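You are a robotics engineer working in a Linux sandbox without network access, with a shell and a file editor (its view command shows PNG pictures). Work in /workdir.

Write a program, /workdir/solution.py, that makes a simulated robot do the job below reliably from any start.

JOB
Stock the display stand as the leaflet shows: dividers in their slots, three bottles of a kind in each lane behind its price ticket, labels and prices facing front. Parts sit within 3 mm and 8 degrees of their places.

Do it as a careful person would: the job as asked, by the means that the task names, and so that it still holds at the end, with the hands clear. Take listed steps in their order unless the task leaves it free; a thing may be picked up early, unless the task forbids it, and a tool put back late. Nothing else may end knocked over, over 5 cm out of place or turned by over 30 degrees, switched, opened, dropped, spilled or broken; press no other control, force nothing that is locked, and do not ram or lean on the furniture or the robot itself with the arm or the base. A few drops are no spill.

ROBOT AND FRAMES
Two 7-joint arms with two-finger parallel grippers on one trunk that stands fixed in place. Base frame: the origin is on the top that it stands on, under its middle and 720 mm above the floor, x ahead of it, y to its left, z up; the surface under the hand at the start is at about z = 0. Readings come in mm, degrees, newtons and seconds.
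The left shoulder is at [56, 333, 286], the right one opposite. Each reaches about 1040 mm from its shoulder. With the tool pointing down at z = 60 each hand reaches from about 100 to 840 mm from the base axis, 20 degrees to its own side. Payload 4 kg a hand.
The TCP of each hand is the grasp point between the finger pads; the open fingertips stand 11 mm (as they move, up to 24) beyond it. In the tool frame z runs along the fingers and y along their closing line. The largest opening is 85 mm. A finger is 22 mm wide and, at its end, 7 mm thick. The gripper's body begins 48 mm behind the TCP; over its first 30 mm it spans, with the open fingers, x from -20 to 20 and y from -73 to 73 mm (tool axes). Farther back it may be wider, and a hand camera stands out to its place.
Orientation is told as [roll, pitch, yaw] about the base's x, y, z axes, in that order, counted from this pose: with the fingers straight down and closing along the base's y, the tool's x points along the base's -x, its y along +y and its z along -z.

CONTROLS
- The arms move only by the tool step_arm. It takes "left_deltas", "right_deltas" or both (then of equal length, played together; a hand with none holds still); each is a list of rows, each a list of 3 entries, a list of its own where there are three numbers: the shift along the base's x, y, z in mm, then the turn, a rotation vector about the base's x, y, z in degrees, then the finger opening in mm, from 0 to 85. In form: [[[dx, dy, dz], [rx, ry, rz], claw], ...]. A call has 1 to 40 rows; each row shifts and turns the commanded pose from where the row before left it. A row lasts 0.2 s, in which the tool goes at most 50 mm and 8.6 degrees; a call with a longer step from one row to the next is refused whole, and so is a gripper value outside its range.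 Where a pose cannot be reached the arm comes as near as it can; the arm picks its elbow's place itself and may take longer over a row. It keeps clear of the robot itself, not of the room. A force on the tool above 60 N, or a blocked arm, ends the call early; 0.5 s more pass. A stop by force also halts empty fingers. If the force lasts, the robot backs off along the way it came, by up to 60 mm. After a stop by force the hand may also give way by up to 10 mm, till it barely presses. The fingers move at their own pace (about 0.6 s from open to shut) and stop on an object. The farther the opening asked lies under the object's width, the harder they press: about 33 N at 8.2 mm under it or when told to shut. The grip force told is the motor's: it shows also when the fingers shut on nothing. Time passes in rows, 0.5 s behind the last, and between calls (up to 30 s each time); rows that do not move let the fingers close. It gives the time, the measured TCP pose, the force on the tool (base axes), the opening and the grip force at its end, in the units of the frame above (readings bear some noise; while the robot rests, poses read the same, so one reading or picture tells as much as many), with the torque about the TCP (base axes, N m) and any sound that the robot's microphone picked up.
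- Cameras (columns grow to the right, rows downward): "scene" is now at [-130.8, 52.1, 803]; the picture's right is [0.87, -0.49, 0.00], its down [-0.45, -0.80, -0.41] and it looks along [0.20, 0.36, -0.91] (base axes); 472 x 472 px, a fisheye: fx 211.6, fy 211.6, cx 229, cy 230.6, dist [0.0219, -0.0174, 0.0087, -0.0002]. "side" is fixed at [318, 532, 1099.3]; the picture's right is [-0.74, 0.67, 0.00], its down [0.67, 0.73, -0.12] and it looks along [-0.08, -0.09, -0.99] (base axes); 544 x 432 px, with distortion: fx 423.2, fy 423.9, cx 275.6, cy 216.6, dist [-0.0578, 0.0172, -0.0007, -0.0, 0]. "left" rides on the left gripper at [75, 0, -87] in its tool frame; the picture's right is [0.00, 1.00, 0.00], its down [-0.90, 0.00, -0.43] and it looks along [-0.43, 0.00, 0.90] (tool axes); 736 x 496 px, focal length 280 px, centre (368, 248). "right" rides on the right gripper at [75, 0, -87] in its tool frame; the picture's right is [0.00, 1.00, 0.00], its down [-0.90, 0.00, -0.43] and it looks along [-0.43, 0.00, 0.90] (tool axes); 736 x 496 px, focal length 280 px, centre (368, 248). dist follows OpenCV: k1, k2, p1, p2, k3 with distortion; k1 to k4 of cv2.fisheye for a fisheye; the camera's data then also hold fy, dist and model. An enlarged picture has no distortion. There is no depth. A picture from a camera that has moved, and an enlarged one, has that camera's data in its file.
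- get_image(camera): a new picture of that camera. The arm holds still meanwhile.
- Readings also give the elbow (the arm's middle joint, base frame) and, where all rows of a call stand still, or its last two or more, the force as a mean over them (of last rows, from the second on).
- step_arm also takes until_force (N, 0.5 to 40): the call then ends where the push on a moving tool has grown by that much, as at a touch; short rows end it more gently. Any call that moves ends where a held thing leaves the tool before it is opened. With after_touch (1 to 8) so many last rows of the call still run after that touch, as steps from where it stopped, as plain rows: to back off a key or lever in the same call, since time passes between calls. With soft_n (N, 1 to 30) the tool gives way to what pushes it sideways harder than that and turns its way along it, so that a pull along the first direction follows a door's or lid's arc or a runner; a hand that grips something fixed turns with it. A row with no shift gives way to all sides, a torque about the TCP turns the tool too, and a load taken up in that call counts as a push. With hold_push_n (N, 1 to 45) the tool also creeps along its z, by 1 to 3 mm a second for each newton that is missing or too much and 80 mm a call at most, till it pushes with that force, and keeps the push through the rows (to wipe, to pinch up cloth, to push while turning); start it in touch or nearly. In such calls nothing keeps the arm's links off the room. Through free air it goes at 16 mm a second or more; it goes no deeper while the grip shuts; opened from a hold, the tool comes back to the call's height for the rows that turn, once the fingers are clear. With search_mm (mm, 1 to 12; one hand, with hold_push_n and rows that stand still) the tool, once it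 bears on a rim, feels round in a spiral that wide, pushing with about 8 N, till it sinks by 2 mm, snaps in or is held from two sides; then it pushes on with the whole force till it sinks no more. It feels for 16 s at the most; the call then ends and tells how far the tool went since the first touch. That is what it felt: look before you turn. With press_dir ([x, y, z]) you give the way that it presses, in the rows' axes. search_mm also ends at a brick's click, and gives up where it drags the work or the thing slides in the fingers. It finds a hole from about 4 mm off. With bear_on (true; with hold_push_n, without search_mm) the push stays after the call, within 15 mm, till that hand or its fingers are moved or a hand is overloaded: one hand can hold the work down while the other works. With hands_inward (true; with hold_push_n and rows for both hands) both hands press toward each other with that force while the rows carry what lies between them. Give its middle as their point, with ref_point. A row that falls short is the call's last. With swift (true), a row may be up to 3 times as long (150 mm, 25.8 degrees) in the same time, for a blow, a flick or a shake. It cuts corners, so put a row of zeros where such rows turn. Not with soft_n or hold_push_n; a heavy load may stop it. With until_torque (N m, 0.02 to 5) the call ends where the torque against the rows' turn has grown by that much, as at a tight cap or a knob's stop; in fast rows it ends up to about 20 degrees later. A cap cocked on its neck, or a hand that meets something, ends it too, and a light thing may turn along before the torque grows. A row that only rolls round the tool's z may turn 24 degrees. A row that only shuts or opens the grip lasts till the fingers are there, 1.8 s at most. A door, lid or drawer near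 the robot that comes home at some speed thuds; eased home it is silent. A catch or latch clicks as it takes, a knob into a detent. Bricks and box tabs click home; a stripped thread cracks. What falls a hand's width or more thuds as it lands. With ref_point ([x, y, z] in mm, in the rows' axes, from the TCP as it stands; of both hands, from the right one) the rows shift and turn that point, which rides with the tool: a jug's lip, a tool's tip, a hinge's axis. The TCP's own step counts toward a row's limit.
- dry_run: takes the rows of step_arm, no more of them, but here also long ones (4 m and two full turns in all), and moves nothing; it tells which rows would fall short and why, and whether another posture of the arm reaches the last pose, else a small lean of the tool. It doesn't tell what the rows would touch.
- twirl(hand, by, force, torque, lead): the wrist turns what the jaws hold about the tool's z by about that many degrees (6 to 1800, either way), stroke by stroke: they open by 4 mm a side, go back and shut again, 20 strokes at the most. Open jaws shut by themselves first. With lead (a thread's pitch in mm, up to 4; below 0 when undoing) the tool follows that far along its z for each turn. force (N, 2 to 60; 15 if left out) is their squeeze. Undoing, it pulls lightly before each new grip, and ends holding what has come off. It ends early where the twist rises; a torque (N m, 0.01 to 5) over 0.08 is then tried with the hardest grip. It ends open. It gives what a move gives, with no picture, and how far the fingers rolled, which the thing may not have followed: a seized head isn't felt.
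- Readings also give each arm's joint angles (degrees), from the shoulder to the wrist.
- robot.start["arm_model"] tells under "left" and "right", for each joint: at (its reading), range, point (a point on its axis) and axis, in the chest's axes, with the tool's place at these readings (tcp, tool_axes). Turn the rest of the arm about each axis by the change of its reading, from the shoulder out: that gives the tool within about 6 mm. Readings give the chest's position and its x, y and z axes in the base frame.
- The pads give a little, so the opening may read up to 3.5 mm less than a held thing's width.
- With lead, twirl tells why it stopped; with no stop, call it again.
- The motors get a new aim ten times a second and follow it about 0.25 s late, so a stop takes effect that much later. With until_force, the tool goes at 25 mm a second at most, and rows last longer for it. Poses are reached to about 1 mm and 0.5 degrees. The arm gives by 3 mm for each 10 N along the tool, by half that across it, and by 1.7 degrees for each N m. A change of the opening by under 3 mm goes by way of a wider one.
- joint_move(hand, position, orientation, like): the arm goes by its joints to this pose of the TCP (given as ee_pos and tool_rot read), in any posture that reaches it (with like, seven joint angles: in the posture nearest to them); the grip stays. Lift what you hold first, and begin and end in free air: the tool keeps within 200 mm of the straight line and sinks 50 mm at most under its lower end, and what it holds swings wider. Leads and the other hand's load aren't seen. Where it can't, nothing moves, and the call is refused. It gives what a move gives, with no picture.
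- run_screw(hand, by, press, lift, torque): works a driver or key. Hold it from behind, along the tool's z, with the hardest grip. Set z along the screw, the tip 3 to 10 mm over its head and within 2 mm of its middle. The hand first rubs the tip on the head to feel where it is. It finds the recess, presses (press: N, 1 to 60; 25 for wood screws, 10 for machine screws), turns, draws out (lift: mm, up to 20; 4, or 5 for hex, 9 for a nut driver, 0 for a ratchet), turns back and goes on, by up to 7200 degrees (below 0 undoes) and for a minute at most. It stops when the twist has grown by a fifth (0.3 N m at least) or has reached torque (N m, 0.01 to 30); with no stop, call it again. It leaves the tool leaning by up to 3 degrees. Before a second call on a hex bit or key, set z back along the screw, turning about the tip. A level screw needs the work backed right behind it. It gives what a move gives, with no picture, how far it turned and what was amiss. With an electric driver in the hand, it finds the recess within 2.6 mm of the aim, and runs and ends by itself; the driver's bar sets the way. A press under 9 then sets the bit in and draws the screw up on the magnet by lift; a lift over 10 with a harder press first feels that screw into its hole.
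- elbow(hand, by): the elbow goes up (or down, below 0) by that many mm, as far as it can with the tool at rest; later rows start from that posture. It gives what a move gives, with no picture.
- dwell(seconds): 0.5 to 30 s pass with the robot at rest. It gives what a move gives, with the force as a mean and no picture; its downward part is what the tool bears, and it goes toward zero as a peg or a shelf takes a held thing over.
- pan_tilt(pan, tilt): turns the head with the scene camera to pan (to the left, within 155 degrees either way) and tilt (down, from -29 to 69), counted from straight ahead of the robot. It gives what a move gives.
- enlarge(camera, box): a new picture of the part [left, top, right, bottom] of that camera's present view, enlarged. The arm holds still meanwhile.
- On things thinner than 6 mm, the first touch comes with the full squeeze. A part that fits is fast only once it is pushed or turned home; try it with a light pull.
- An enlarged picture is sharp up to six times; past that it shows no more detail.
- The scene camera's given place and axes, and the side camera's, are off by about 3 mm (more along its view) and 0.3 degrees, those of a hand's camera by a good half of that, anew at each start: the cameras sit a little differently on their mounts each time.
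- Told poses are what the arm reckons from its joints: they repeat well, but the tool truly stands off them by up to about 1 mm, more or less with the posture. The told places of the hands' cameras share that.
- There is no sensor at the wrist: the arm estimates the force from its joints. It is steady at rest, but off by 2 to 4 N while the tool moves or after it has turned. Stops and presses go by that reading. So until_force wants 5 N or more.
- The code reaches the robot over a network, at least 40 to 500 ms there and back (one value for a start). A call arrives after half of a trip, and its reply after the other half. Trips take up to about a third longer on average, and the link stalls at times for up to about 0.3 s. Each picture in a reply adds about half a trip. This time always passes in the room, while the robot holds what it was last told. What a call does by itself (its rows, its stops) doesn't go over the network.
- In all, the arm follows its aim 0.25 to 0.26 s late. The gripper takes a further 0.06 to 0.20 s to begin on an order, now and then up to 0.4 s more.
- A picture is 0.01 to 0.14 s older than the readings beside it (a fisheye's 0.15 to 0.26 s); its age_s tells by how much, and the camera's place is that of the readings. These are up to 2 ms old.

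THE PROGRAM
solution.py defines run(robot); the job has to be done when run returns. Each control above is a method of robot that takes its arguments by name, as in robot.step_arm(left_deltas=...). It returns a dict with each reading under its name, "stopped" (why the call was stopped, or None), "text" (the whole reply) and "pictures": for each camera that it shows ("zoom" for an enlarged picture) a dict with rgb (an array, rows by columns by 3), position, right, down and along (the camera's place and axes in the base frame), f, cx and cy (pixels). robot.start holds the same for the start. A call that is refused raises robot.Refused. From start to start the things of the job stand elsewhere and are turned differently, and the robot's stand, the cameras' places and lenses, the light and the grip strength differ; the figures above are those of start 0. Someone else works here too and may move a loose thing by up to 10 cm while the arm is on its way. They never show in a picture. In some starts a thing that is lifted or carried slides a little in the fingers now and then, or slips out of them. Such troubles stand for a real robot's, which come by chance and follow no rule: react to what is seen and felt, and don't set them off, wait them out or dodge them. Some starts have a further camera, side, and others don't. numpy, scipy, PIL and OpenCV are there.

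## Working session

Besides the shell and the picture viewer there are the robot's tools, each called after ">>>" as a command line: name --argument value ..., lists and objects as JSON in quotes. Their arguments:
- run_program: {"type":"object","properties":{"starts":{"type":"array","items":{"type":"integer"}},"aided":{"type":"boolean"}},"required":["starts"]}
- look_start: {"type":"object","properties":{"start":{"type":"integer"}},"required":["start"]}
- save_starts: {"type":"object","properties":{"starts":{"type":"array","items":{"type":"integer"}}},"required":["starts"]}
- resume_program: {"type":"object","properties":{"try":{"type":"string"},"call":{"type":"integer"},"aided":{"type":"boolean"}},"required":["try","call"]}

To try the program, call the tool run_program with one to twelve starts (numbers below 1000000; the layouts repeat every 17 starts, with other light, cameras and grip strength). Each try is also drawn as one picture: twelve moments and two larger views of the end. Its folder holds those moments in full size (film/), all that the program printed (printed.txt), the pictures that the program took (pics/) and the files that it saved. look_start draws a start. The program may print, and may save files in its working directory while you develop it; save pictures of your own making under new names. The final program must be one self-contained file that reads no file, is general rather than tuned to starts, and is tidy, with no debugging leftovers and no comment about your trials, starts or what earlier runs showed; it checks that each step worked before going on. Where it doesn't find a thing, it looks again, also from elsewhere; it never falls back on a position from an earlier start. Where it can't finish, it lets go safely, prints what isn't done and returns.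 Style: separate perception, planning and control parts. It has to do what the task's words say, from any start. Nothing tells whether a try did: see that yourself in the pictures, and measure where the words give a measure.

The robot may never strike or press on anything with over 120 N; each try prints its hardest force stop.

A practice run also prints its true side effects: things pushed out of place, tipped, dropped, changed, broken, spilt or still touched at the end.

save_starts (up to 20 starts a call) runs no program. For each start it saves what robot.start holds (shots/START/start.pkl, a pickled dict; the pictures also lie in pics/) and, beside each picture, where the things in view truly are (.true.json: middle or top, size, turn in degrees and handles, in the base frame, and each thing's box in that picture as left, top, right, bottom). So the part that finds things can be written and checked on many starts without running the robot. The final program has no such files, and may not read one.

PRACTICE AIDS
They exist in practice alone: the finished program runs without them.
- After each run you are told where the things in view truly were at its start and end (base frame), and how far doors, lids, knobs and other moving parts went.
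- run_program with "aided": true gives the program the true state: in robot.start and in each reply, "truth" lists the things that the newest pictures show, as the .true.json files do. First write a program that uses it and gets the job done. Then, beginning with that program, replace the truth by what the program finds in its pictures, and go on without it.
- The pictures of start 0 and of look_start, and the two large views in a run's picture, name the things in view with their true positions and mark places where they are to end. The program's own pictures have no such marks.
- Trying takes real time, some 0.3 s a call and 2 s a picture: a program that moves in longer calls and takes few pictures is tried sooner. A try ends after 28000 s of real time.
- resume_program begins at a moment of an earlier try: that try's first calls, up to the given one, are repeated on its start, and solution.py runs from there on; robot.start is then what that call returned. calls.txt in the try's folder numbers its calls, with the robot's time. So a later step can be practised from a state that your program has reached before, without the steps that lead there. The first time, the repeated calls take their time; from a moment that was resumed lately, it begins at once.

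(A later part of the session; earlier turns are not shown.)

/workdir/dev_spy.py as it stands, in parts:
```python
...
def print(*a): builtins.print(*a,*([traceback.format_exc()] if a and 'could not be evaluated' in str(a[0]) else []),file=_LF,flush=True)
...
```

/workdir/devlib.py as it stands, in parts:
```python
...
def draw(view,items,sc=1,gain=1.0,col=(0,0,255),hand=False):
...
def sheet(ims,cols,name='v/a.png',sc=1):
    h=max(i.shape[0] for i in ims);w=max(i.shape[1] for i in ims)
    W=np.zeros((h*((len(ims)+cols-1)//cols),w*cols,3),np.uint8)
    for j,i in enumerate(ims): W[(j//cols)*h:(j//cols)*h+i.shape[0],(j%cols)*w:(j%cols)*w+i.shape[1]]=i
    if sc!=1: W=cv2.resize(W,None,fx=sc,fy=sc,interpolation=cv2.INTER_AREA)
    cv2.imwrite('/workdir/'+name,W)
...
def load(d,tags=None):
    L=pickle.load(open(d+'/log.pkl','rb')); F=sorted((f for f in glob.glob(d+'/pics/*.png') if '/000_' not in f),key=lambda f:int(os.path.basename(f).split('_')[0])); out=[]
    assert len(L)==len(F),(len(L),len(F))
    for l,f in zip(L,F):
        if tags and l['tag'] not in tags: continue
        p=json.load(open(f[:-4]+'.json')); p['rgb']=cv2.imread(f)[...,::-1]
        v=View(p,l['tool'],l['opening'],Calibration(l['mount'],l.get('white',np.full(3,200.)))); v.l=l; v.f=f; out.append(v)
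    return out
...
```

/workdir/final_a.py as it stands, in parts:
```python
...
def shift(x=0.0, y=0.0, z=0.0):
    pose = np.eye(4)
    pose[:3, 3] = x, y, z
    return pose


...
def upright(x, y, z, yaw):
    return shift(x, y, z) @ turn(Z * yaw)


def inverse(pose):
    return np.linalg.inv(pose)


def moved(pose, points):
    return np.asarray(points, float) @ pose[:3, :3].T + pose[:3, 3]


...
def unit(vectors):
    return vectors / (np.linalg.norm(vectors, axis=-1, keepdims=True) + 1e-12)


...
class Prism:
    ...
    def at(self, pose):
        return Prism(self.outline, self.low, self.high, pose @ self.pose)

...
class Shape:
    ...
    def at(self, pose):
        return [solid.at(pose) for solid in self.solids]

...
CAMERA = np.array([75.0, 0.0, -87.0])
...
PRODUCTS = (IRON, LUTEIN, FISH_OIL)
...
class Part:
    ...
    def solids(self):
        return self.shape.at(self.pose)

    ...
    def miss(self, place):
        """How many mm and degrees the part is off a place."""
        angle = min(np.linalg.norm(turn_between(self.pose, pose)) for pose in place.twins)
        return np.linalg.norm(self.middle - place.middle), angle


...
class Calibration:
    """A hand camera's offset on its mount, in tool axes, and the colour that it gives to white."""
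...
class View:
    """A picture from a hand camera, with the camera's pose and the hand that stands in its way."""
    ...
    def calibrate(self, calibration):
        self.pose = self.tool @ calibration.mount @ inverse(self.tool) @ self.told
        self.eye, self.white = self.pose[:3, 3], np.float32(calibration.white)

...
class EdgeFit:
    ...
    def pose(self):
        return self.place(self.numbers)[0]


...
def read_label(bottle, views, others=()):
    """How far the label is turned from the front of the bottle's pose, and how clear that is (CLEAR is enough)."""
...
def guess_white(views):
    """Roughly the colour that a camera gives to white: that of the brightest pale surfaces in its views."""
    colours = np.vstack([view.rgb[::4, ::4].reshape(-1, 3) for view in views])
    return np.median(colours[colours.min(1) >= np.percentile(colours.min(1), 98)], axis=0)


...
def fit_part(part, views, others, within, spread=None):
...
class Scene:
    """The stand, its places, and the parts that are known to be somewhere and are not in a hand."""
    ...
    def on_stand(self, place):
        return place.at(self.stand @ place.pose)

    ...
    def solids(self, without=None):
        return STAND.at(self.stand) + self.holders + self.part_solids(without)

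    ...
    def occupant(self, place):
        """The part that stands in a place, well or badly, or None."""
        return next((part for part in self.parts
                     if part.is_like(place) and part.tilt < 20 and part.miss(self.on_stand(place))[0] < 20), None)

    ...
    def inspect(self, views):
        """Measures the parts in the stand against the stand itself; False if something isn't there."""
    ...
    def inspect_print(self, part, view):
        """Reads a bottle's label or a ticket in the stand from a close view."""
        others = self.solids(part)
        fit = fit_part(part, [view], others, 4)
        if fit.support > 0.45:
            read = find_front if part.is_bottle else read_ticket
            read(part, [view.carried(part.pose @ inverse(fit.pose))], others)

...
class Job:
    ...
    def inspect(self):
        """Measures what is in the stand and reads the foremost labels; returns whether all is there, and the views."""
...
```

>>> run_program --starts '[400,401,402,403,404,405,406,407]'

```text
start 400: the program ran to its end; ended at 808 s after 536 calls; force stops 0; side effects: none; picture: runs/040_start400/film.png
truly, at the start (base frame, mm): display stand middle [306.0, 13.0, 37.0], turned -90.0 degrees; lane divider middle [399.0, -209.0, 30.0], turned -118.0 degrees; lane divider middle [382.0, -241.0, 30.0], turned -118.0 degrees; lane divider middle [365.0, -273.0, 30.0], turned -118.0 degrees; lane divider middle [348.0, -305.0, 30.0], turned -118.0 degrees; price ticket middle [205.0, -345.0, 29.0], turned -85.0 degrees; price ticket middle [190.0, -170.0, 29.0], turned -85.0 degrees; price ticket middle [197.0, -258.0, 29.0], turned -85.0 degrees; sealed lutein bottle middle [109.0, 145.0, 51.0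], turned -77.0 degrees; sealed iron bottle middle [174.0, 277.0, 57.0], turned -158.0 degrees; sealed fish oil bottle middle [172.0, 392.0, 47.0], turned -76.0 degrees; sealed fish oil bottle middle [273.0, 190.0, 47.0], turned -125.0 degrees; sealed lutein bottle middle [271.0, 285.0, 51.0], turned -8.0 degrees; sealed iron bottle middle [271.0, 361.0, 57.0], turned 93.0 degrees; sealed iron bottle middle [359.0, 190.0, 57.0], turned -35.0 degrees; sealed fish oil bottle middle [359.0, 277.0, 47.0], turned -170.0 degrees
truly, at the end (base frame, mm): display stand middle [306.0, 13.0, 37.0], turned -90.0 degrees; lane divider middle [311.0, 47.0, 36.0], turned -90.0 degrees; lane divider middle [310.0, 115.0, 36.0], turned 90.0 degrees; lane divider middle [311.0, -21.0, 36.0], turned 90.0 degrees; lane divider middle [311.0, -88.0, 36.0], turned 90.0 degrees; price ticket middle [210.0, 80.0, 35.0], turned -89.0 degrees; price ticket middle [210.0, 12.0, 35.0], turned -90.0 degrees; price ticket middle [211.0, -55.0, 35.0], turned -90.0 degrees; sealed lutein bottle middle [311.0, 13.0, 65.0], turned -88.0 degrees; sealed iron bottle middle [310.0, 80.0, 71.0], turned -90.0 degrees; sealed fish oil bottle middle [256.0, -55.0, 61.0], turned -89.0 degrees; sealed fish oil bottle middle [311.0, -56.0, 61.0], turned -90.0 degrees; sealed lutein bottle middle [257.0, 14.0, 65.0], turned -90.0 degrees; sealed iron bottle middle [256.0, 81.0, 71.0], turned -90.0 degrees; sealed iron bottle middle [364.0, 81.0, 71.0], turned -90.0 degrees; sealed fish oil bottle middle [367.0, -55.0, 61.0], turned -90.0 degrees
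The stand is stocked.

start 401: the program ran to its end; ended at 1083 s after 660 calls; force stops 0; side effects: none; picture: runs/040_start401/film.png
truly, at the start (base frame, mm): display stand middle [286.0, -155.0, 37.0], turned -90.0 degrees; lane divider middle [406.0, -348.0, 30.0], turned -93.0 degrees; lane divider middle [404.0, -384.0, 30.0], turned -93.0 degrees; lane divider middle [402.0, -420.0, 30.0], turned -93.0 degrees; lane divider middle [400.0, -456.0, 30.0], turned -93.0 degrees; price ticket middle [211.0, -509.0, 29.0], turned -81.0 degrees; price ticket middle [183.0, -335.0, 29.0], turned -81.0 degrees; price ticket middle [197.0, -422.0, 29.0], turned -81.0 degrees; sealed lutein bottle middle [235.0, 49.0, 51.0], turned -17.0 degrees; sealed iron bottle middle [108.0, 0.0, 57.0], turned -139.0 degrees; sealed fish oil bottle middle [133.0, 157.0, 47.0], turned -54.0 degrees; sealed fish oil bottle middle [360.0, 24.0, 47.0], turned -116.0 degrees; sealed lutein bottle middle [253.0, 142.0, 51.0], turned 5.0 degrees; sealed iron bottle middle [331.0, 274.0, 57.0], turned -176.0 degrees; sealed iron bottle middle [448.0, 29.0, 57.0], turned -19.0 degrees; sealed fish oil bottle middle [432.0, 120.0, 47.0], turned -66.0 degrees
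truly, at the end (base frame, mm): display stand middle [286.0, -155.0, 37.0], turned -90.0 degrees; lane divider middle [291.0, -121.0, 36.0], turned -90.0 degrees; lane divider middle [291.0, -257.0, 36.0], turned -90.0 degrees; lane divider middle [291.0, -188.0, 36.0], turned -90.0 degrees; lane divider middle [290.0, -53.0, 36.0], turned -90.0 degrees; price ticket middle [190.0, -88.0, 35.0], turned -90.0 degrees; price ticket middle [191.0, -155.0, 35.0], turned -90.0 degrees; price ticket middle [191.0, -224.0, 35.0], turned -90.0 degrees; sealed lutein bottle middle [291.0, -155.0, 65.0], turned -90.0 degrees; sealed iron bottle middle [342.0, -87.0, 71.0], turned -90.0 degrees; sealed fish oil bottle middle [235.0, -224.0, 61.0], turned -89.0 degrees; sealed fish oil bottle middle [290.0, -223.0, 61.0], turned -89.0 degrees; sealed lutein bottle middle [237.0, -156.0, 65.0], turned -89.0 degrees; sealed iron bottle middle [289.0, -88.0, 71.0], turned -89.0 degrees; sealed iron bottle middle [236.0, -89.0, 71.0], turned -89.0 degrees; sealed fish oil bottle middle [348.0, -223.0, 61.0], turned -90.0 degrees
The stand is stocked.

start 402: the program ran to its end; ended at 1352 s after 844 calls; force stops 0; side effects: none; picture: runs/040_start402/film.png
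truly, at the start (base frame, mm): display stand middle [285.0, 363.0, 37.0], turned -91.0 degrees; lane divider middle [393.0, 145.0, 30.0], turned -92.0 degrees; lane divider middle [392.0, 109.0, 30.0], turned -92.0 degrees; lane divider middle [391.0, 73.0, 30.0], turned -92.0 degrees; lane divider middle [390.0, 37.0, 30.0], turned -92.0 degrees; price ticket middle [208.0, 39.0, 29.0], turned -58.0 degrees; price ticket middle [114.0, 187.0, 29.0], turned -58.0 degrees; price ticket middle [161.0, 113.0, 29.0], turned -58.0 degrees; sealed lutein bottle middle [227.0, 557.0, 51.0], turned -29.0 degrees; sealed iron bottle middle [130.0, 608.0, 57.0], turned -18.0 degrees; sealed fish oil bottle middle [222.0, 646.0, 47.0], turned -46.0 degrees; sealed fish oil bottle middle [329.0, 537.0, 47.0], turned -130.0 degrees; sealed lutein bottle middle [369.0, 630.0, 51.0], turned -20.0 degrees; sealed iron bottle middle [326.0, 708.0, 57.0], turned -92.0 degrees; sealed iron bottle middle [438.0, 508.0, 57.0], turned -19.0 degrees; sealed fish oil bottle middle [466.0, 628.0, 47.0], turned 176.0 degrees
truly, at the end (base frame, mm): display stand middle [286.0, 363.0, 37.0], turned -90.0 degrees; lane divider middle [290.0, 329.0, 36.0], turned -90.0 degrees; lane divider middle [289.0, 261.0, 36.0], turned -90.0 degrees; lane divider middle [291.0, 465.0, 36.0], turned -90.0 degrees; lane divider middle [290.0, 397.0, 36.0], turned -90.0 degrees; price ticket middle [191.0, 431.0, 35.0], turned -90.0 degrees; price ticket middle [189.0, 364.0, 35.0], turned -91.0 degrees; price ticket middle [190.0, 296.0, 35.0], turned -91.0 degrees; sealed lutein bottle middle [290.0, 362.0, 65.0], turned -90.0 degrees; sealed iron bottle middle [290.0, 429.0, 71.0], turned -90.0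 degrees; sealed fish oil bottle middle [288.0, 295.0, 61.0], turned -90.0 degrees; sealed fish oil bottle middle [232.0, 295.0, 61.0], turned -89.0 degrees; sealed lutein bottle middle [342.0, 362.0, 65.0], turned -90.0 degrees; sealed iron bottle middle [237.0, 430.0, 71.0], turned -91.0 degrees; sealed iron bottle middle [343.0, 429.0, 71.0], turned -91.0 degrees; sealed fish oil bottle middle [346.0, 295.0, 61.0], turned -86.0 degrees
Setback: the divider slipped out of the left hand
Setback: the iron bottle slipped out of the left hand
Setback: the iron bottle slipped out of the left hand
The stand is stocked.

start 403: the program ran to its end; ended at 1885 s after 1045 calls; force stops 0; side effects: none; picture: runs/040_start403/film.png
truly, at the start (base frame, mm): display stand middle [289.0, 106.0, 37.0], turned -90.0 degrees; lane divider middle [367.0, -69.0, 30.0], turned -91.0 degrees; lane divider middle [366.0, -105.0, 30.0], turned -91.0 degrees; lane divider middle [366.0, -141.0, 30.0], turned -91.0 degrees; lane divider middle [365.0, -177.0, 30.0], turned -91.0 degrees; price ticket middle [149.0, -251.0, 29.0], turned -106.0 degrees; price ticket middle [197.0, -82.0, 29.0], turned -106.0 degrees; price ticket middle [173.0, -166.0, 29.0], turned -106.0 degrees; sealed lutein bottle middle [210.0, 292.0, 51.0], turned -55.0 degrees; sealed iron bottle middle [185.0, 379.0, 57.0], turned -160.0 degrees; sealed fish oil bottle middle [151.0, 481.0, 47.0], turned -71.0 degrees; sealed fish oil bottle middle [327.0, 289.0, 47.0], turned -131.0 degrees; sealed lutein bottle middle [311.0, 396.0, 51.0], turned 0.0 degrees; sealed iron bottle middle [330.0, 486.0, 57.0], turned -83.0 degrees; sealed iron bottle middle [428.0, 290.0, 57.0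], turned -43.0 degrees; sealed fish oil bottle middle [468.0, 379.0, 47.0], turned 179.0 degrees
truly, at the end (base frame, mm): display stand middle [290.0, 106.0, 37.0], turned -91.0 degrees; lane divider middle [293.0, 4.0, 36.0], turned -91.0 degrees; lane divider middle [294.0, 72.0, 36.0], turned -91.0 degrees; lane divider middle [294.0, 140.0, 36.0], turned 89.0 degrees; lane divider middle [295.0, 208.0, 36.0], turned -91.0 degrees; price ticket middle [195.0, 176.0, 35.0], turned -91.0 degrees; price ticket middle [194.0, 108.0, 35.0], turned -91.0 degrees; price ticket middle [193.0, 39.0, 35.0], turned -90.0 degrees; sealed lutein bottle middle [294.0, 107.0, 65.0], turned -90.0 degrees; sealed iron bottle middle [240.0, 175.0, 71.0], turned -91.0 degrees; sealed fish oil bottle middle [293.0, 37.0, 61.0], turned -92.0 degrees; sealed fish oil bottle middle [236.0, 39.0, 61.0], turned -90.0 degrees; sealed lutein bottle middle [241.0, 107.0, 65.0], turned -90.0 degrees; sealed iron bottle middle [294.0, 174.0, 71.0], turned -92.0 degrees; sealed iron bottle middle [348.0, 174.0, 71.0], turned -90.0 degrees; sealed fish oil bottle middle [350.0, 37.0, 61.0], turned -90.0 degrees
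Setback: the fish oil bottle slipped out of the right hand
Setback: the fish oil bottle is not where it was
Setback: the iron bottle slipped out of the right hand
Setback: the fish oil bottle slipped out of the right hand
Setback: the fish oil bottle slipped out of the left hand
The stand is stocked.

start 404: the program ran to its end; ended at 923 s after 557 calls; force stops 0; side effects: none; picture: runs/040_start404/film.png
truly, at the start (base frame, mm): display stand middle [276.0, 167.0, 37.0], turned -5.0 degrees; lane divider middle [361.0, -23.0, 30.0], turned -82.0 degrees; lane divider middle [366.0, -59.0, 30.0], turned -82.0 degrees; lane divider middle [371.0, -94.0, 30.0], turned -82.0 degrees; lane divider middle [376.0, -130.0, 30.0], turned -82.0 degrees; price ticket middle [187.0, -193.0, 29.0], turned -62.0 degrees; price ticket middle [103.0, -38.0, 29.0], turned -62.0 degrees; price ticket middle [145.0, -115.0, 29.0], turned -62.0 degrees; sealed lutein bottle middle [247.0, 334.0, 51.0], turned -49.0 degrees; sealed iron bottle middle [230.0, 431.0, 57.0], turned -161.0 degrees; sealed fish oil bottle middle [135.0, 410.0, 47.0], turned -101.0 degrees; sealed fish oil bottle middle [337.0, 346.0, 47.0], turned -106.0 degrees; sealed lutein bottle middle [328.0, 439.0, 51.0], turned 1.0 degrees; sealed iron bottle middle [329.0, 542.0, 57.0], turned -84.0 degrees; sealed iron bottle middle [424.0, 341.0, 57.0], turned -37.0 degrees; sealed fish oil bottle middle [422.0, 430.0, 47.0], turned -175.0 degrees
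truly, at the end (base frame, mm): display stand middle [276.0, 168.0, 37.0], turned -5.0 degrees; lane divider middle [175.0, 181.0, 36.0], turned -5.0 degrees; lane divider middle [242.0, 175.0, 36.0], turned -5.0 degrees; lane divider middle [310.0, 169.0, 36.0], turned -5.0 degrees; lane divider middle [378.0, 164.0, 36.0], turned -5.0 degrees; price ticket middle [201.0, 78.0, 35.0], turned -5.0 degrees; price ticket middle [268.0, 72.0, 35.0], turned -4.0 degrees; price ticket middle [336.0, 67.0, 35.0], turned -5.0 degrees; sealed lutein bottle middle [273.0, 119.0, 65.0], turned -4.0 degrees; sealed iron bottle middle [204.0, 125.0, 71.0], turned -5.0 degrees; sealed fish oil bottle middle [339.0, 110.0, 61.0], turned -4.0 degrees; sealed fish oil bottle middle [345.0, 167.0, 61.0], turned -6.0 degrees; sealed lutein bottle middle [276.0, 171.0, 65.0], turned -4.0 degrees; sealed iron bottle middle [209.0, 178.0, 71.0], turned -4.0 degrees; sealed iron bottle middle [213.0, 230.0, 71.0], turned -5.0 degrees; sealed fish oil bottle middle [348.0, 222.0, 61.0], turned -5.0 degrees
The stand is stocked.

start 405: the program ran to its end; ended at 1138 s after 701 calls; force stops 0; side effects: none; picture: runs/040_start405/film.png
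truly, at the start (base frame, mm): display stand middle [298.0, -44.0, 37.0], turned -84.0 degrees; lane divider middle [375.0, -230.0, 30.0], turned -89.0 degrees; lane divider middle [375.0, -266.0, 30.0], turned -89.0 degrees; lane divider middle [376.0, -302.0, 30.0], turned -89.0 degrees; lane divider middle [376.0, -338.0, 30.0], turned -89.0 degrees; price ticket middle [174.0, -397.0, 29.0], turned -105.0 degrees; price ticket middle [219.0, -227.0, 29.0], turned -105.0 degrees; price ticket middle [196.0, -312.0, 29.0], turned -105.0 degrees; sealed lutein bottle middle [225.0, 149.0, 51.0], turned -47.0 degrees; sealed iron bottle middle [135.0, 188.0, 57.0], turned -134.0 degrees; sealed fish oil bottle middle [205.0, 310.0, 47.0], turned -91.0 degrees; sealed fish oil bottle middle [323.0, 140.0, 47.0], turned -125.0 degrees; sealed lutein bottle middle [322.0, 224.0, 51.0], turned -13.0 degrees; sealed iron bottle middle [319.0, 313.0, 57.0], turned -85.0 degrees; sealed iron bottle middle [431.0, 131.0, 57.0], turned -9.0 degrees; sealed fish oil bottle middle [411.0, 231.0, 47.0], turned -165.0 degrees
truly, at the end (base frame, mm): display stand middle [298.0, -44.0, 37.0], turned -84.0 degrees; lane divider middle [292.0, 58.0, 36.0], turned 96.0 degrees; lane divider middle [299.0, -10.0, 36.0], turned 96.0 degrees; lane divider middle [306.0, -77.0, 36.0], turned 96.0 degrees; lane divider middle [314.0, -145.0, 36.0], turned -84.0 degrees; price ticket middle [196.0, 14.0, 35.0], turned -84.0 degrees; price ticket middle [203.0, -55.0, 35.0], turned -84.0 degrees; price ticket middle [210.0, -122.0, 35.0], turned -84.0 degrees; sealed lutein bottle middle [250.0, -49.0, 65.0], turned -83.0 degrees; sealed iron bottle middle [241.0, 18.0, 71.0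], turned -84.0 degrees; sealed fish oil bottle middle [253.0, -117.0, 61.0], turned -83.0 degrees; sealed fish oil bottle middle [309.0, -112.0, 61.0], turned -82.0 degrees; sealed lutein bottle middle [302.0, -44.0, 65.0], turned -84.0 degrees; sealed iron bottle middle [295.0, 24.0, 71.0], turned -83.0 degrees; sealed iron bottle middle [349.0, 29.0, 71.0], turned -84.0 degrees; sealed fish oil bottle middle [366.0, -107.0, 61.0], turned -84.0 degrees
Setback: the left arm stopped: out of reach
The stand is stocked.

start 406: the program ran to its end; ended at 932 s after 607 calls; force stops 0; side effects: none; picture: runs/040_start406/film.png
truly, at the start (base frame, mm): display stand middle [335.0, -52.0, 37.0], turned -90.0 degrees; lane divider middle [392.0, -248.0, 30.0], turned -72.0 degrees; lane divider middle [403.0, -282.0, 30.0], turned -72.0 degrees; lane divider middle [414.0, -316.0, 30.0], turned -72.0 degrees; lane divider middle [425.0, -351.0, 30.0], turned -72.0 degrees; price ticket middle [236.0, -408.0, 29.0], turned -85.0 degrees; price ticket middle [222.0, -233.0, 29.0], turned -85.0 degrees; price ticket middle [229.0, -321.0, 29.0], turned -85.0 degrees; sealed lutein bottle middle [228.0, 157.0, 51.0], turned -75.0 degrees; sealed iron bottle middle [111.0, 124.0, 57.0], turned 116.0 degrees; sealed fish oil bottle middle [156.0, 257.0, 47.0], turned -69.0 degrees; sealed fish oil bottle middle [328.0, 141.0, 47.0], turned -124.0 degrees; sealed lutein bottle middle [249.0, 249.0, 51.0], turned -44.0 degrees; sealed iron bottle middle [320.0, 349.0, 57.0], turned -72.0 degrees; sealed iron bottle middle [494.0, 109.0, 57.0], turned -9.0 degrees; sealed fish oil bottle middle [447.0, 191.0, 47.0], turned -170.0 degrees
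truly, at the end (base frame, mm): display stand middle [335.0, -52.0, 37.0], turned -90.0 degrees; lane divider middle [340.0, 49.0, 36.0], turned 90.0 degrees; lane divider middle [339.0, -18.0, 36.0], turned 90.0 degrees; lane divider middle [339.0, -86.0, 36.0], turned -91.0 degrees; lane divider middle [338.0, -155.0, 36.0], turned 90.0 degrees; price ticket middle [240.0, 17.0, 35.0], turned -90.0 degrees; price ticket middle [239.0, -52.0, 35.0], turned -91.0 degrees; price ticket middle [238.0, -120.0, 35.0], turned -91.0 degrees; sealed lutein bottle middle [287.0, -52.0, 65.0], turned -90.0 degrees; sealed iron bottle middle [286.0, 16.0, 71.0], turned -90.0 degrees; sealed fish oil bottle middle [338.0, -120.0, 61.0], turned -91.0 degrees; sealed fish oil bottle middle [282.0, -120.0, 61.0], turned -90.0 degrees; sealed lutein bottle middle [338.0, -52.0, 65.0], turned -90.0 degrees; sealed iron bottle middle [339.0, 15.0, 71.0], turned -90.0 degrees; sealed iron bottle middle [393.0, 15.0, 71.0], turned -90.0 degrees; sealed fish oil bottle middle [396.0, -121.0, 61.0], turned -90.0 degrees
Setback: the lutein bottle is not where it was
The stand is stocked.

start 407: the program ran to its end; ended at 1137 s after 697 calls; force stops 0; side effects: none; picture: runs/040_start407/film.png
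truly, at the start (base frame, mm): display stand middle [245.0, -101.0, 37.0], turned -92.0 degrees; lane divider middle [319.0, -262.0, 30.0], turned -88.0 degrees; lane divider middle [320.0, -298.0, 30.0], turned -88.0 degrees; lane divider middle [321.0, -334.0, 30.0], turned -88.0 degrees; lane divider middle [323.0, -370.0, 30.0], turned -88.0 degrees; price ticket middle [142.0, -460.0, 29.0], turned -97.0 degrees; price ticket middle [163.0, -285.0, 29.0], turned -97.0 degrees; price ticket middle [153.0, -373.0, 29.0], turned -97.0 degrees; sealed lutein bottle middle [158.0, 88.0, 51.0], turned -47.0 degrees; sealed iron bottle middle [187.0, 177.0, 57.0], turned -155.0 degrees; sealed fish oil bottle middle [47.0, 230.0, 47.0], turned -101.0 degrees; sealed fish oil bottle middle [295.0, 90.0, 47.0], turned -124.0 degrees; sealed lutein bottle middle [282.0, 176.0, 51.0], turned -19.0 degrees; sealed iron bottle middle [273.0, 264.0, 57.0], turned -80.0 degrees; sealed iron bottle middle [423.0, 23.0, 57.0], turned -57.0 degrees; sealed fish oil bottle middle [387.0, 109.0, 47.0], turned 174.0 degrees
truly, at the end (base frame, mm): display stand middle [245.0, -101.0, 37.0], turned -92.0 degrees; lane divider middle [251.0, -67.0, 36.0], turned 88.0 degrees; lane divider middle [253.0, 1.0, 36.0], turned 88.0 degrees; lane divider middle [248.0, -135.0, 36.0], turned -92.0 degrees; lane divider middle [246.0, -203.0, 36.0], turned -92.0 degrees; price ticket middle [152.0, -30.0, 35.0], turned -92.0 degrees; price ticket middle [149.0, -97.0, 35.0], turned -92.0 degrees; price ticket middle [147.0, -166.0, 35.0], turned -92.0 degrees; sealed lutein bottle middle [197.0, -99.0, 65.0], turned -90.0 degrees; sealed iron bottle middle [198.0, -31.0, 71.0],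 turned -91.0 degrees; sealed fish oil bottle middle [189.0, -167.0, 61.0], turned -92.0 degrees; sealed fish oil bottle middle [246.0, -170.0, 61.0], turned -93.0 degrees; sealed lutein bottle middle [248.0, -101.0, 65.0], turned -92.0 degrees; sealed iron bottle middle [252.0, -33.0, 71.0], turned -91.0 degrees; sealed iron bottle middle [305.0, -36.0, 71.0], turned -91.0 degrees; sealed fish oil bottle middle [303.0, -170.0, 61.0], turned -93.0 degrees
The stand is stocked.
```

```bash
cd /workdir; ls runs/040_start400; cat runs/040_start400/printed.txt | head -3; mkdir -p ends; cat > ends/040.txt <<'E'
400 S 306 13 -90; D 311 47 36 -90; D 310 115 36 90; D 311 -21 36 90; D 311 -88 36 90; T 210 80 35 -89; T 210 12 35 -90; T 211 -55 35 -90; L 311 13 65 -88; I 310 80 71 -90; F 256 -55 61 -89; F 311 -56 61 -90; L 257 14 65 -90; I 256 81 71 -90; I 364 81 71 -90; F 367 -55 61 -90
401 S 286 -155 -90; D 291 -121 36 -90; D 291 -257 36 -90; D 291 -188 36 -90; D 290 -53 36 -90; T 190 -88 35 -90; T 191 -155 35 -90; T 191 -224 35 -90; L 291 -155 65 -90; I 342 -87 71 -90; F 235 -224 61 -89; F 290 -223 61 -89; L 237 -156 65 -89; I 289 -88 71 -89; I 236 -89 71 -89; F 348 -223 61 -90
402 S 286 363 -90; D 290 329 36 -90; D 289 261 36 -90; D 291 465 36 -90; D 290 397 36 -90; T 191 431 35 -90; T 189 364 35 -91; T 190 296 35 -91; L 290 362 65 -90; I 290 429 71 -90; F 288 295 61 -90; F 232 295 61 -89; L 342 362 65 -90; I 237 430 71 -91; I 343 429 71 -91; F 346 295 61 -86
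403 S 290 106 -91; D 293 4 36 -91; D 294 72 36 -91; D 294 140 36 89; D 295 208 36 -91; T 195 176 35 -91; T 194 108 35 -91; T 193 39 35 -90; L 294 107 65 -90; I 240 175 71 -91; F 293 37 61 -92; F 236 39 61 -90; L 241 107 65 -90; I 294 174 71 -92; I 348 174 71 -90; F 350 37 61 -90
404 S 276 168 -5; D 175 181 36 -5; D 242 175 36 -5; D 310 169 36 -5; D 378 164 36 -5; T 201 78 35 -5; T 268 72 35 -4; T 336 67 35 -5; L 273 119 65 -4; I 204 125 71 -5; F 339 110 61 -4; F 345 167 61 -6; L 276 171 65 -4; I 209 178 71 -4; I 213 230 71 -5; F 348 222 61 -5
405 S 298 -44 -84; D 292 58 36 96; D 299 -10 36 96; D 306 -77 36 96; D 314 -145 36 -84; T 196 14 35 -84; T 203 -55 35 -84; T 210 -122 35 -84; L 250 -49 65 -83; I 241 18 71 -84; F 253 -117 61 -83; F 309 -112 61 -82; L 302 -44 65 -84; I 295 24 71 -83; I 349 29 71 -84; F 366 -107 61 -84
406 S 335 -52 -90; D 340 49 36 90; D 339 -18 36 90; D 339 -86 36 -91; D 338 -155 36 90; T 240 17 35 -90; T 239 -52 35 -91; T 238 -120 35 -91; L 287 -52 65 -90; I 286 16 71 -90; F 338 -120 61 -91; F 282 -120 61 -90; L 338 -52 65 -90; I 339 15 71 -90; I 393 15 71 -90; F 396 -121 61 -90
407 S 245 -101 -92; D 251 -67 36 88; D 253 1 36 88; D 248 -135 36 -92; D 246 -203 36 -92; T 152 -30 35 -92; T 149 -97 35 -92; T 147 -166 35 -92; L 197 -99 65 -90; I 198 -31 71 -91; F 189 -167 61 -92; F 246 -170 61 -93; L 248 -101 65 -92; I 252 -33 71 -91; I 305 -36 71 -91; F 303 -170 61 -93
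E
cat > judge.py <<'E'
import sys,numpy as np
P={'D':[(x,3.9,36) for x in(-102,-34,34,102)],'T':[(x,-95.6,35) for x in(-68,0,68)]}
for k,x,p,z in(('I',-68,53.7,71),('L',0,52.7,65),('F',68,56.6,61)): P[k]=[(x,3.9+r*p,z) for r in(1,0,-1)]
for f in sys.argv[1:]:
  for l in open(f):
    h,*r=l.split(';'); n,_,x,y,a=h.split(); x,y,a=map(float,(x,y,a)); c,s=np.cos(np.radians(a)),np.sin(np.radians(a)); used=set(); D=[];A=[]
    for t in r:
        k,*v=t.split(); v=list(map(float,v)); q=np.array([c*(v[0]-x)+s*(v[1]-y),-s*(v[0]-x)+c*(v[1]-y),v[2]]); d=np.linalg.norm(np.array(P[k])-q,axis=1); used.add((k,d.argmin()))
        m=180 if k=='D' else 360; D.append((round(float(d.min()),1),k)); A.append((abs((v[3]-a+m/2)%m-m/2),k))
    print(n,len(used),'places; worst mm',max(D),'deg',max(A),'unlisted',[(k,i) for k in P for i in range(len(P[k])) if (k,i) not in used])
E
python3 judge.py ends/040.txt; ls runs/040_start400/pics | tail -14; ls runs/040_start400/film
```

```text
calls.txt
film
film.png
pics
printed.txt
solution.py
The stand is stocked.
400 15 places; worst mm (2.7, 'F') deg (2.0, 'L') unlisted [('L', 0)]
401 15 places; worst mm (2.0, 'I') deg (1.0, 'L') unlisted [('L', 0)]
402 15 places; worst mm (2.1, 'I') deg (4.0, 'F') unlisted [('L', 2)]
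403 15 places; worst mm (1.4, 'I') deg (1.0, 'T') unlisted [('L', 0)]
404 15 places; worst mm (1.4, 'F') deg (1.0, 'T') unlisted [('L', 0)]
405 15 places; worst mm (1.8, 'F') deg (2.0, 'F') unlisted [('L', 0)]
406 15 places; worst mm (1.5, 'D') deg (1.0, 'T') unlisted [('L', 0)]
407 15 places; worst mm (1.1, 'F') deg (2.0, 'L') unlisted [('L', 0)]
569_left.json
569_left.png
573_zoom.json
573_zoom.png
576_zoom.json
576_zoom.png
579_zoom.json
579_zoom.png
580_zoom.json
580_zoom.png
581_zoom.json
581_zoom.png
582_zoom.json
582_zoom.png
00_0s.png
01_33s.png
02_71s.png
03_97s.png
04_146s.png
05_181s.png
06_257s.png
07_319s.png
08_399s.png
09_499s.png
10_690s.png
11_808s.png
```

```bash
cd /workdir && cat > endcheck.py <<'E'
# measures the bottles in the last inspection pictures of unaided runs; ends/NNN.txt gives the true stand
exec(open('devlib.py').read())
CT=shift(*CAMERA); CT[:3,:3]=np.column_stack([Y,unit(np.array([-.9026,0,-.4305])),unit(np.array([-.4305,0,.9026]))])
def vw(f):
    p=json.load(open(f[:-4]+'.json')); p['rgb']=cv2.imread(f)[...,::-1]; T=shift(*p['position']); T[:3,:3]=np.column_stack([p['right'],p['down'],p['along']])
    v=View(p,T@inverse(CT),85,Calibration(np.eye(4),np.full(3,200.))); v.f=f; return v
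def inspections(d):
    F={int(os.path.basename(f).split('_')[0]):f for f in glob.glob(d+'/pics/*_zoom.png')}; N=sorted(F)
    return [[F[m] for m in N[i-5:i+1]] for i,n in enumerate(N) if N[i-3]==n-3 and n+1 not in F]
if sys.argv[0]=='endcheck.py':
  ims=[]
  for l in open('ends/%s.txt'%sys.argv[1]):
    n,_,x,y,a=l.split(';')[0].split()
    if sys.argv[2:] and n not in sys.argv[2:]: continue
    I=inspections('runs/%s_start%s'%(sys.argv[1],n)); V=[vw(f) for f in I[-1]]; S=upright(float(x),float(y),0,float(a))
    c=Calibration(np.eye(4),guess_white(V[:3]))
    for v in V: v.calibrate(c)
    sc=Scene(S,PRODUCTS); sc.parts=[sc.on_stand(p) for p in sc.places]
    for p in sc.parts[4:7]: p.clarity=0
    ok=sc.inspect(V[:3])
    print(n,ok,' '.join('%.1f,%.1f'%tuple(moved(inverse(S@p.pose),sc.occupant(p).pose[:3,3])[:2]) if sc.occupant(p) else '-' for p in sc.places[7:]))
    back=[i for i in I if True][0]; b=vw(back[4]); P=sc.on_stand(sc.places[8]); b.calibrate(c); s2=Scene(S,PRODUCTS); s2.parts=[s2.on_stand(p) for p in s2.places[:10]]; s2.inspect_print(s2.parts[8],b)
    print('    back lutein label %.1f clarity %.0f'%(s2.parts[8].miss(P)[1],s2.parts[8].clarity))
    ims.append(draw(V[2],[]))
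  sheet(ims,4,sc=0.62)
E
python3 endcheck.py 040
```

```text
400 True -0.2,0.4 -0.7,-0.3 0.1,0.4 0.8,0.5 0.5,1.1 1.1,1.0 -0.2,-0.1 -0.8,-0.1 -0.3,2.2
    back lutein label 0.2 clarity 24
401 True 0.5,-2.0 0.1,0.5 0.7,0.4 1.6,-0.7 0.3,0.8 -0.7,-0.5 1.3,-0.6 0.6,-0.1 0.6,0.5
    back lutein label 0.2 clarity 20
402 True 0.8,0.0 0.1,0.2 -0.4,1.0 1.5,0.8 0.7,1.4 -0.5,-0.9 0.4,1.2 0.1,0.9 -0.5,0.3
    back lutein label 0.4 clarity 19
403 True -0.5,0.3 0.6,0.1 0.2,0.2 0.3,-0.6 -0.7,0.1 0.7,0.4 0.1,-0.3 -0.4,0.0 -0.2,-0.6
    back lutein label 142.0 clarity 1
404 True 0.2,-0.0 0.2,-0.1 -0.1,-0.2 1.0,0.8 -0.2,-0.4 0.9,0.7 0.2,0.9 1.3,-0.0 0.4,0.2
    back lutein label 65.6 clarity 0
405 True 0.2,0.7 -0.6,-0.3 1.3,-0.1 -0.2,0.4 0.7,0.3 0.4,-0.5 0.3,-0.2 -0.2,0.1 -0.4,0.2
    back lutein label 0.5 clarity 16
406 True -0.4,0.2 0.3,-0.4 0.9,2.0 0.7,0.6 -0.5,0.3 -0.1,0.1 -0.5,0.9 -0.2,1.9 0.4,1.3
    back lutein label 0.3 clarity 14
407 True 0.7,-0.2 -0.9,1.1 -1.1,0.4 -0.3,1.4 -0.1,-0.8 0.7,-0.6 -0.2,0.4 -0.5,0.5 -0.2,-0.3
    back lutein label 149.2 clarity 0
```

View /workdir/v/a.png

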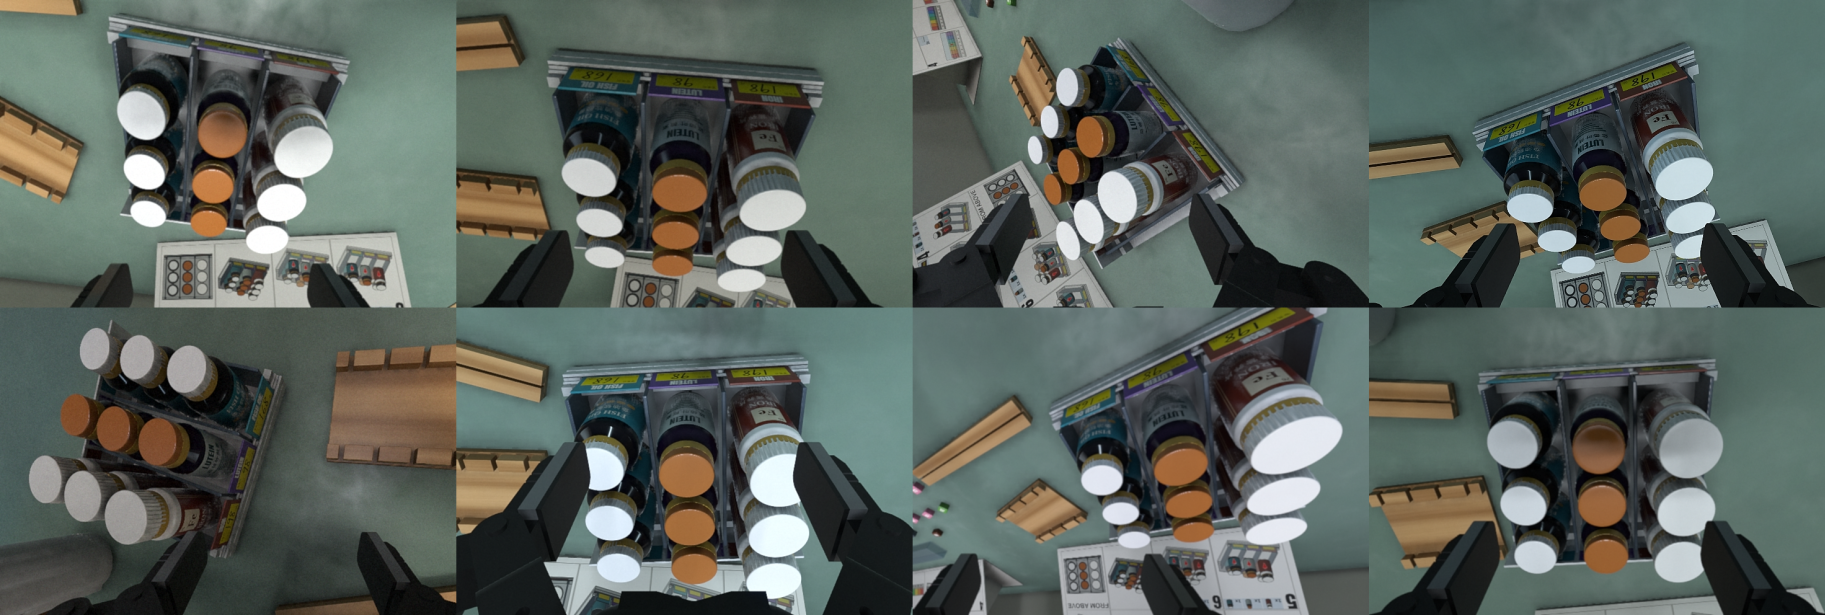

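```bash
cd /workdir && cat > t84.py <<'E'
import sys; sys.argv[0]='x'; exec(open('endcheck.py').read())
ims=[]
for n in sys.argv[2:]:
    I=inspections('runs/%s_start%s'%(sys.argv[1],n)); print(n,[[os.path.basename(f).split('_')[0] for f in i] for i in I])
    ims+=[draw(vw(I[0][k]),[],gain=1.3) for k in (2,4)]
sheet(ims,2,sc=0.8)
E
python3 t84.py 040 403 404 407
```

```text
403 [['584', '587', '591', '592', '593', '594'], ['644', '647', '650', '651', '652', '653'], ['684', '687', '691', '692', '693', '694'], ['763', '766', '769', '770', '771', '772'], ['952', '955', '959', '960', '961', '962'], ['1060', '1063', '1066', '1067', '1068', '1069'], ['1098', '1101', '1104', '1105', '1106', '1107']]
404 [['496', '499', '503', '504', '505', '506'], ['595', '598', '601', '602', '603', '604']]
407 [['557', '560', '563', '564', '565', '566'], ['650', '653', '656', '657', '658', '659'], ['740', '743', '747', '748', '749', '750']]
```

View /workdir/v/a.png

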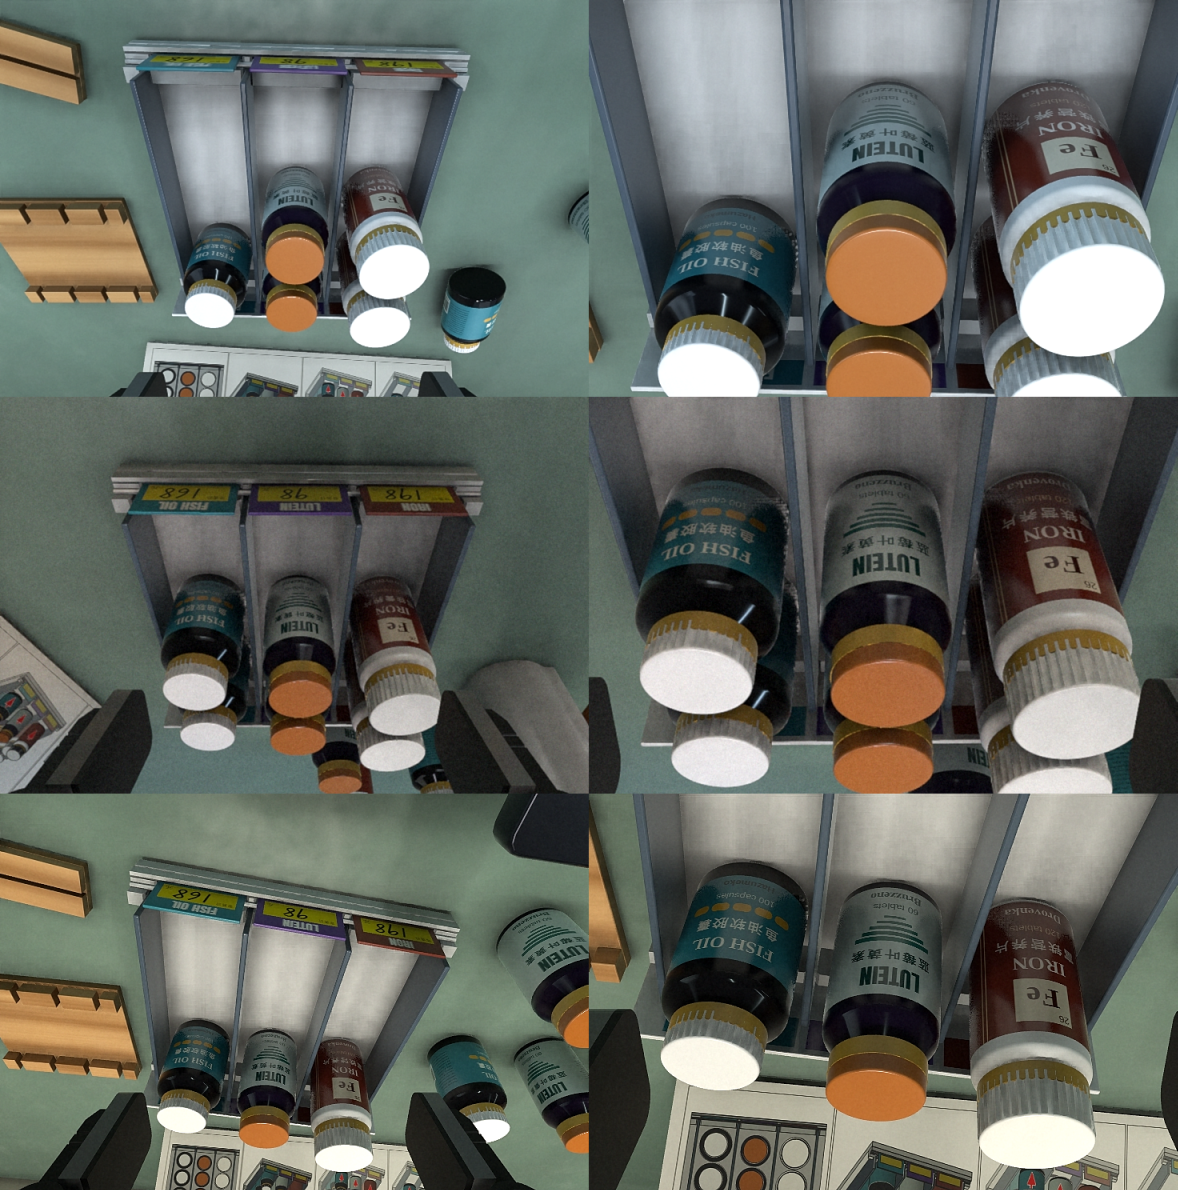

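```bash
cd /workdir; for n in 403 404 407; do ls runs/040_start$n/pics/*.png | wc -l; ls runs/040_start$n/pics/*.png | sed 's/.*\///; s/_.*//' | sort -n | awk '{if($1-p>25) printf "gap %d-%d ",p,$1; p=$1} END{print ""}'; awk '$4=="enlarge"{k++; if(k>=4) printf "%s ",$1; next}{k=0} END{print ""}' runs/040_start$n/calls.txt; grep -c -E "enlarge|get_image" runs/040_start$n/calls.txt; done
cat > t85.py <<'E'
import sys; sys.argv[0]='x'; exec(open('endcheck.py').read())
v=vw('runs/040_start407/pics/565_zoom.png'); sc=Scene(upright(245,-101,0,-92),PRODUCTS); sc.parts=[sc.on_stand(p) for p in sc.places[:10]]; p=sc.parts[8]
f=fit_part(p,[v],sc.solids(p),4); g=fit_part(p,[v],sc.solids(p),10); print(f.support,f.numbers,g.support,g.numbers,read_label(p.at(g.pose),[v],sc.solids(p)))
E
python3 t85.py
```

```text
289

423 544 601 640 715 900 1005 1042 
285
145

372 460 554 
141
167

517 607 695 
163
0.5451011879596692 [ 0.46  0.2  -0.12  0.01 -0.    0.  ] 0.7911468337136276 [-0.02  5.88  0.36  0.    0.02 -0.  ] (np.float64(-0.255532460615484), np.float64(15.907091852021562))
```

```bash
cd /workdir && python3 - <<'E'
s=open('endcheck.py').read()
a=s.index('def inspections'); b=s.index("if sys.argv[0]==")
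s=s[:a]+'''def inspections(d):
    F=sorted((f for f in glob.glob(d+'/pics/*.png') if '/000_' not in f),key=lambda f:int(os.path.basename(f).split('_')[0])); k=run=0; out=[]
    for l in open(d+'/calls.txt'):
        w=l.split()[3]; k+=w in('enlarge','get_image'); run=run+1 if w=='enlarge' else 0
        if run==4: out.append(F[k-6:k])
    return out
'''+s[b:]
s=s.replace("s2.inspect_print(s2.parts[8],b)","q=s2.parts[8]; o=s2.solids(q); res=read_label(q.at(fit_part(q,[b],o,12).pose),[b],o)").replace("(s2.parts[8].miss(P)[1],s2.parts[8].clarity)","res")
s=s.replace("    ims.append(","    q=sc.parts[14]; o=sc.solids(q); print('    front lutein label %.1f clarity %.0f'%read_label(q.at(fit_part(q,[V[4]],o,12).pose),[V[4]],o))\n    ims.append(")
open('endcheck.py','w').write(s)
E
python3 endcheck.py 040 | grep -v True | paste - -
```

```text
    back lutein label -0.1 clarity 23	    front lutein label 1.4 clarity 7
    back lutein label -0.2 clarity 22	    front lutein label 0.6 clarity 16
    back lutein label -0.5 clarity 18	    front lutein label -2.0 clarity 12
    back lutein label -0.6 clarity 19	    front lutein label -0.1 clarity 14
    back lutein label 0.0 clarity 25	    front lutein label 0.5 clarity 18
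    back lutein label 0.5 clarity 14	    front lutein label 0.3 clarity 19
    back lutein label 0.3 clarity 14	    front lutein label -0.5 clarity 21
    back lutein label -0.2 clarity 16	    front lutein label 2.2 clarity 20
```

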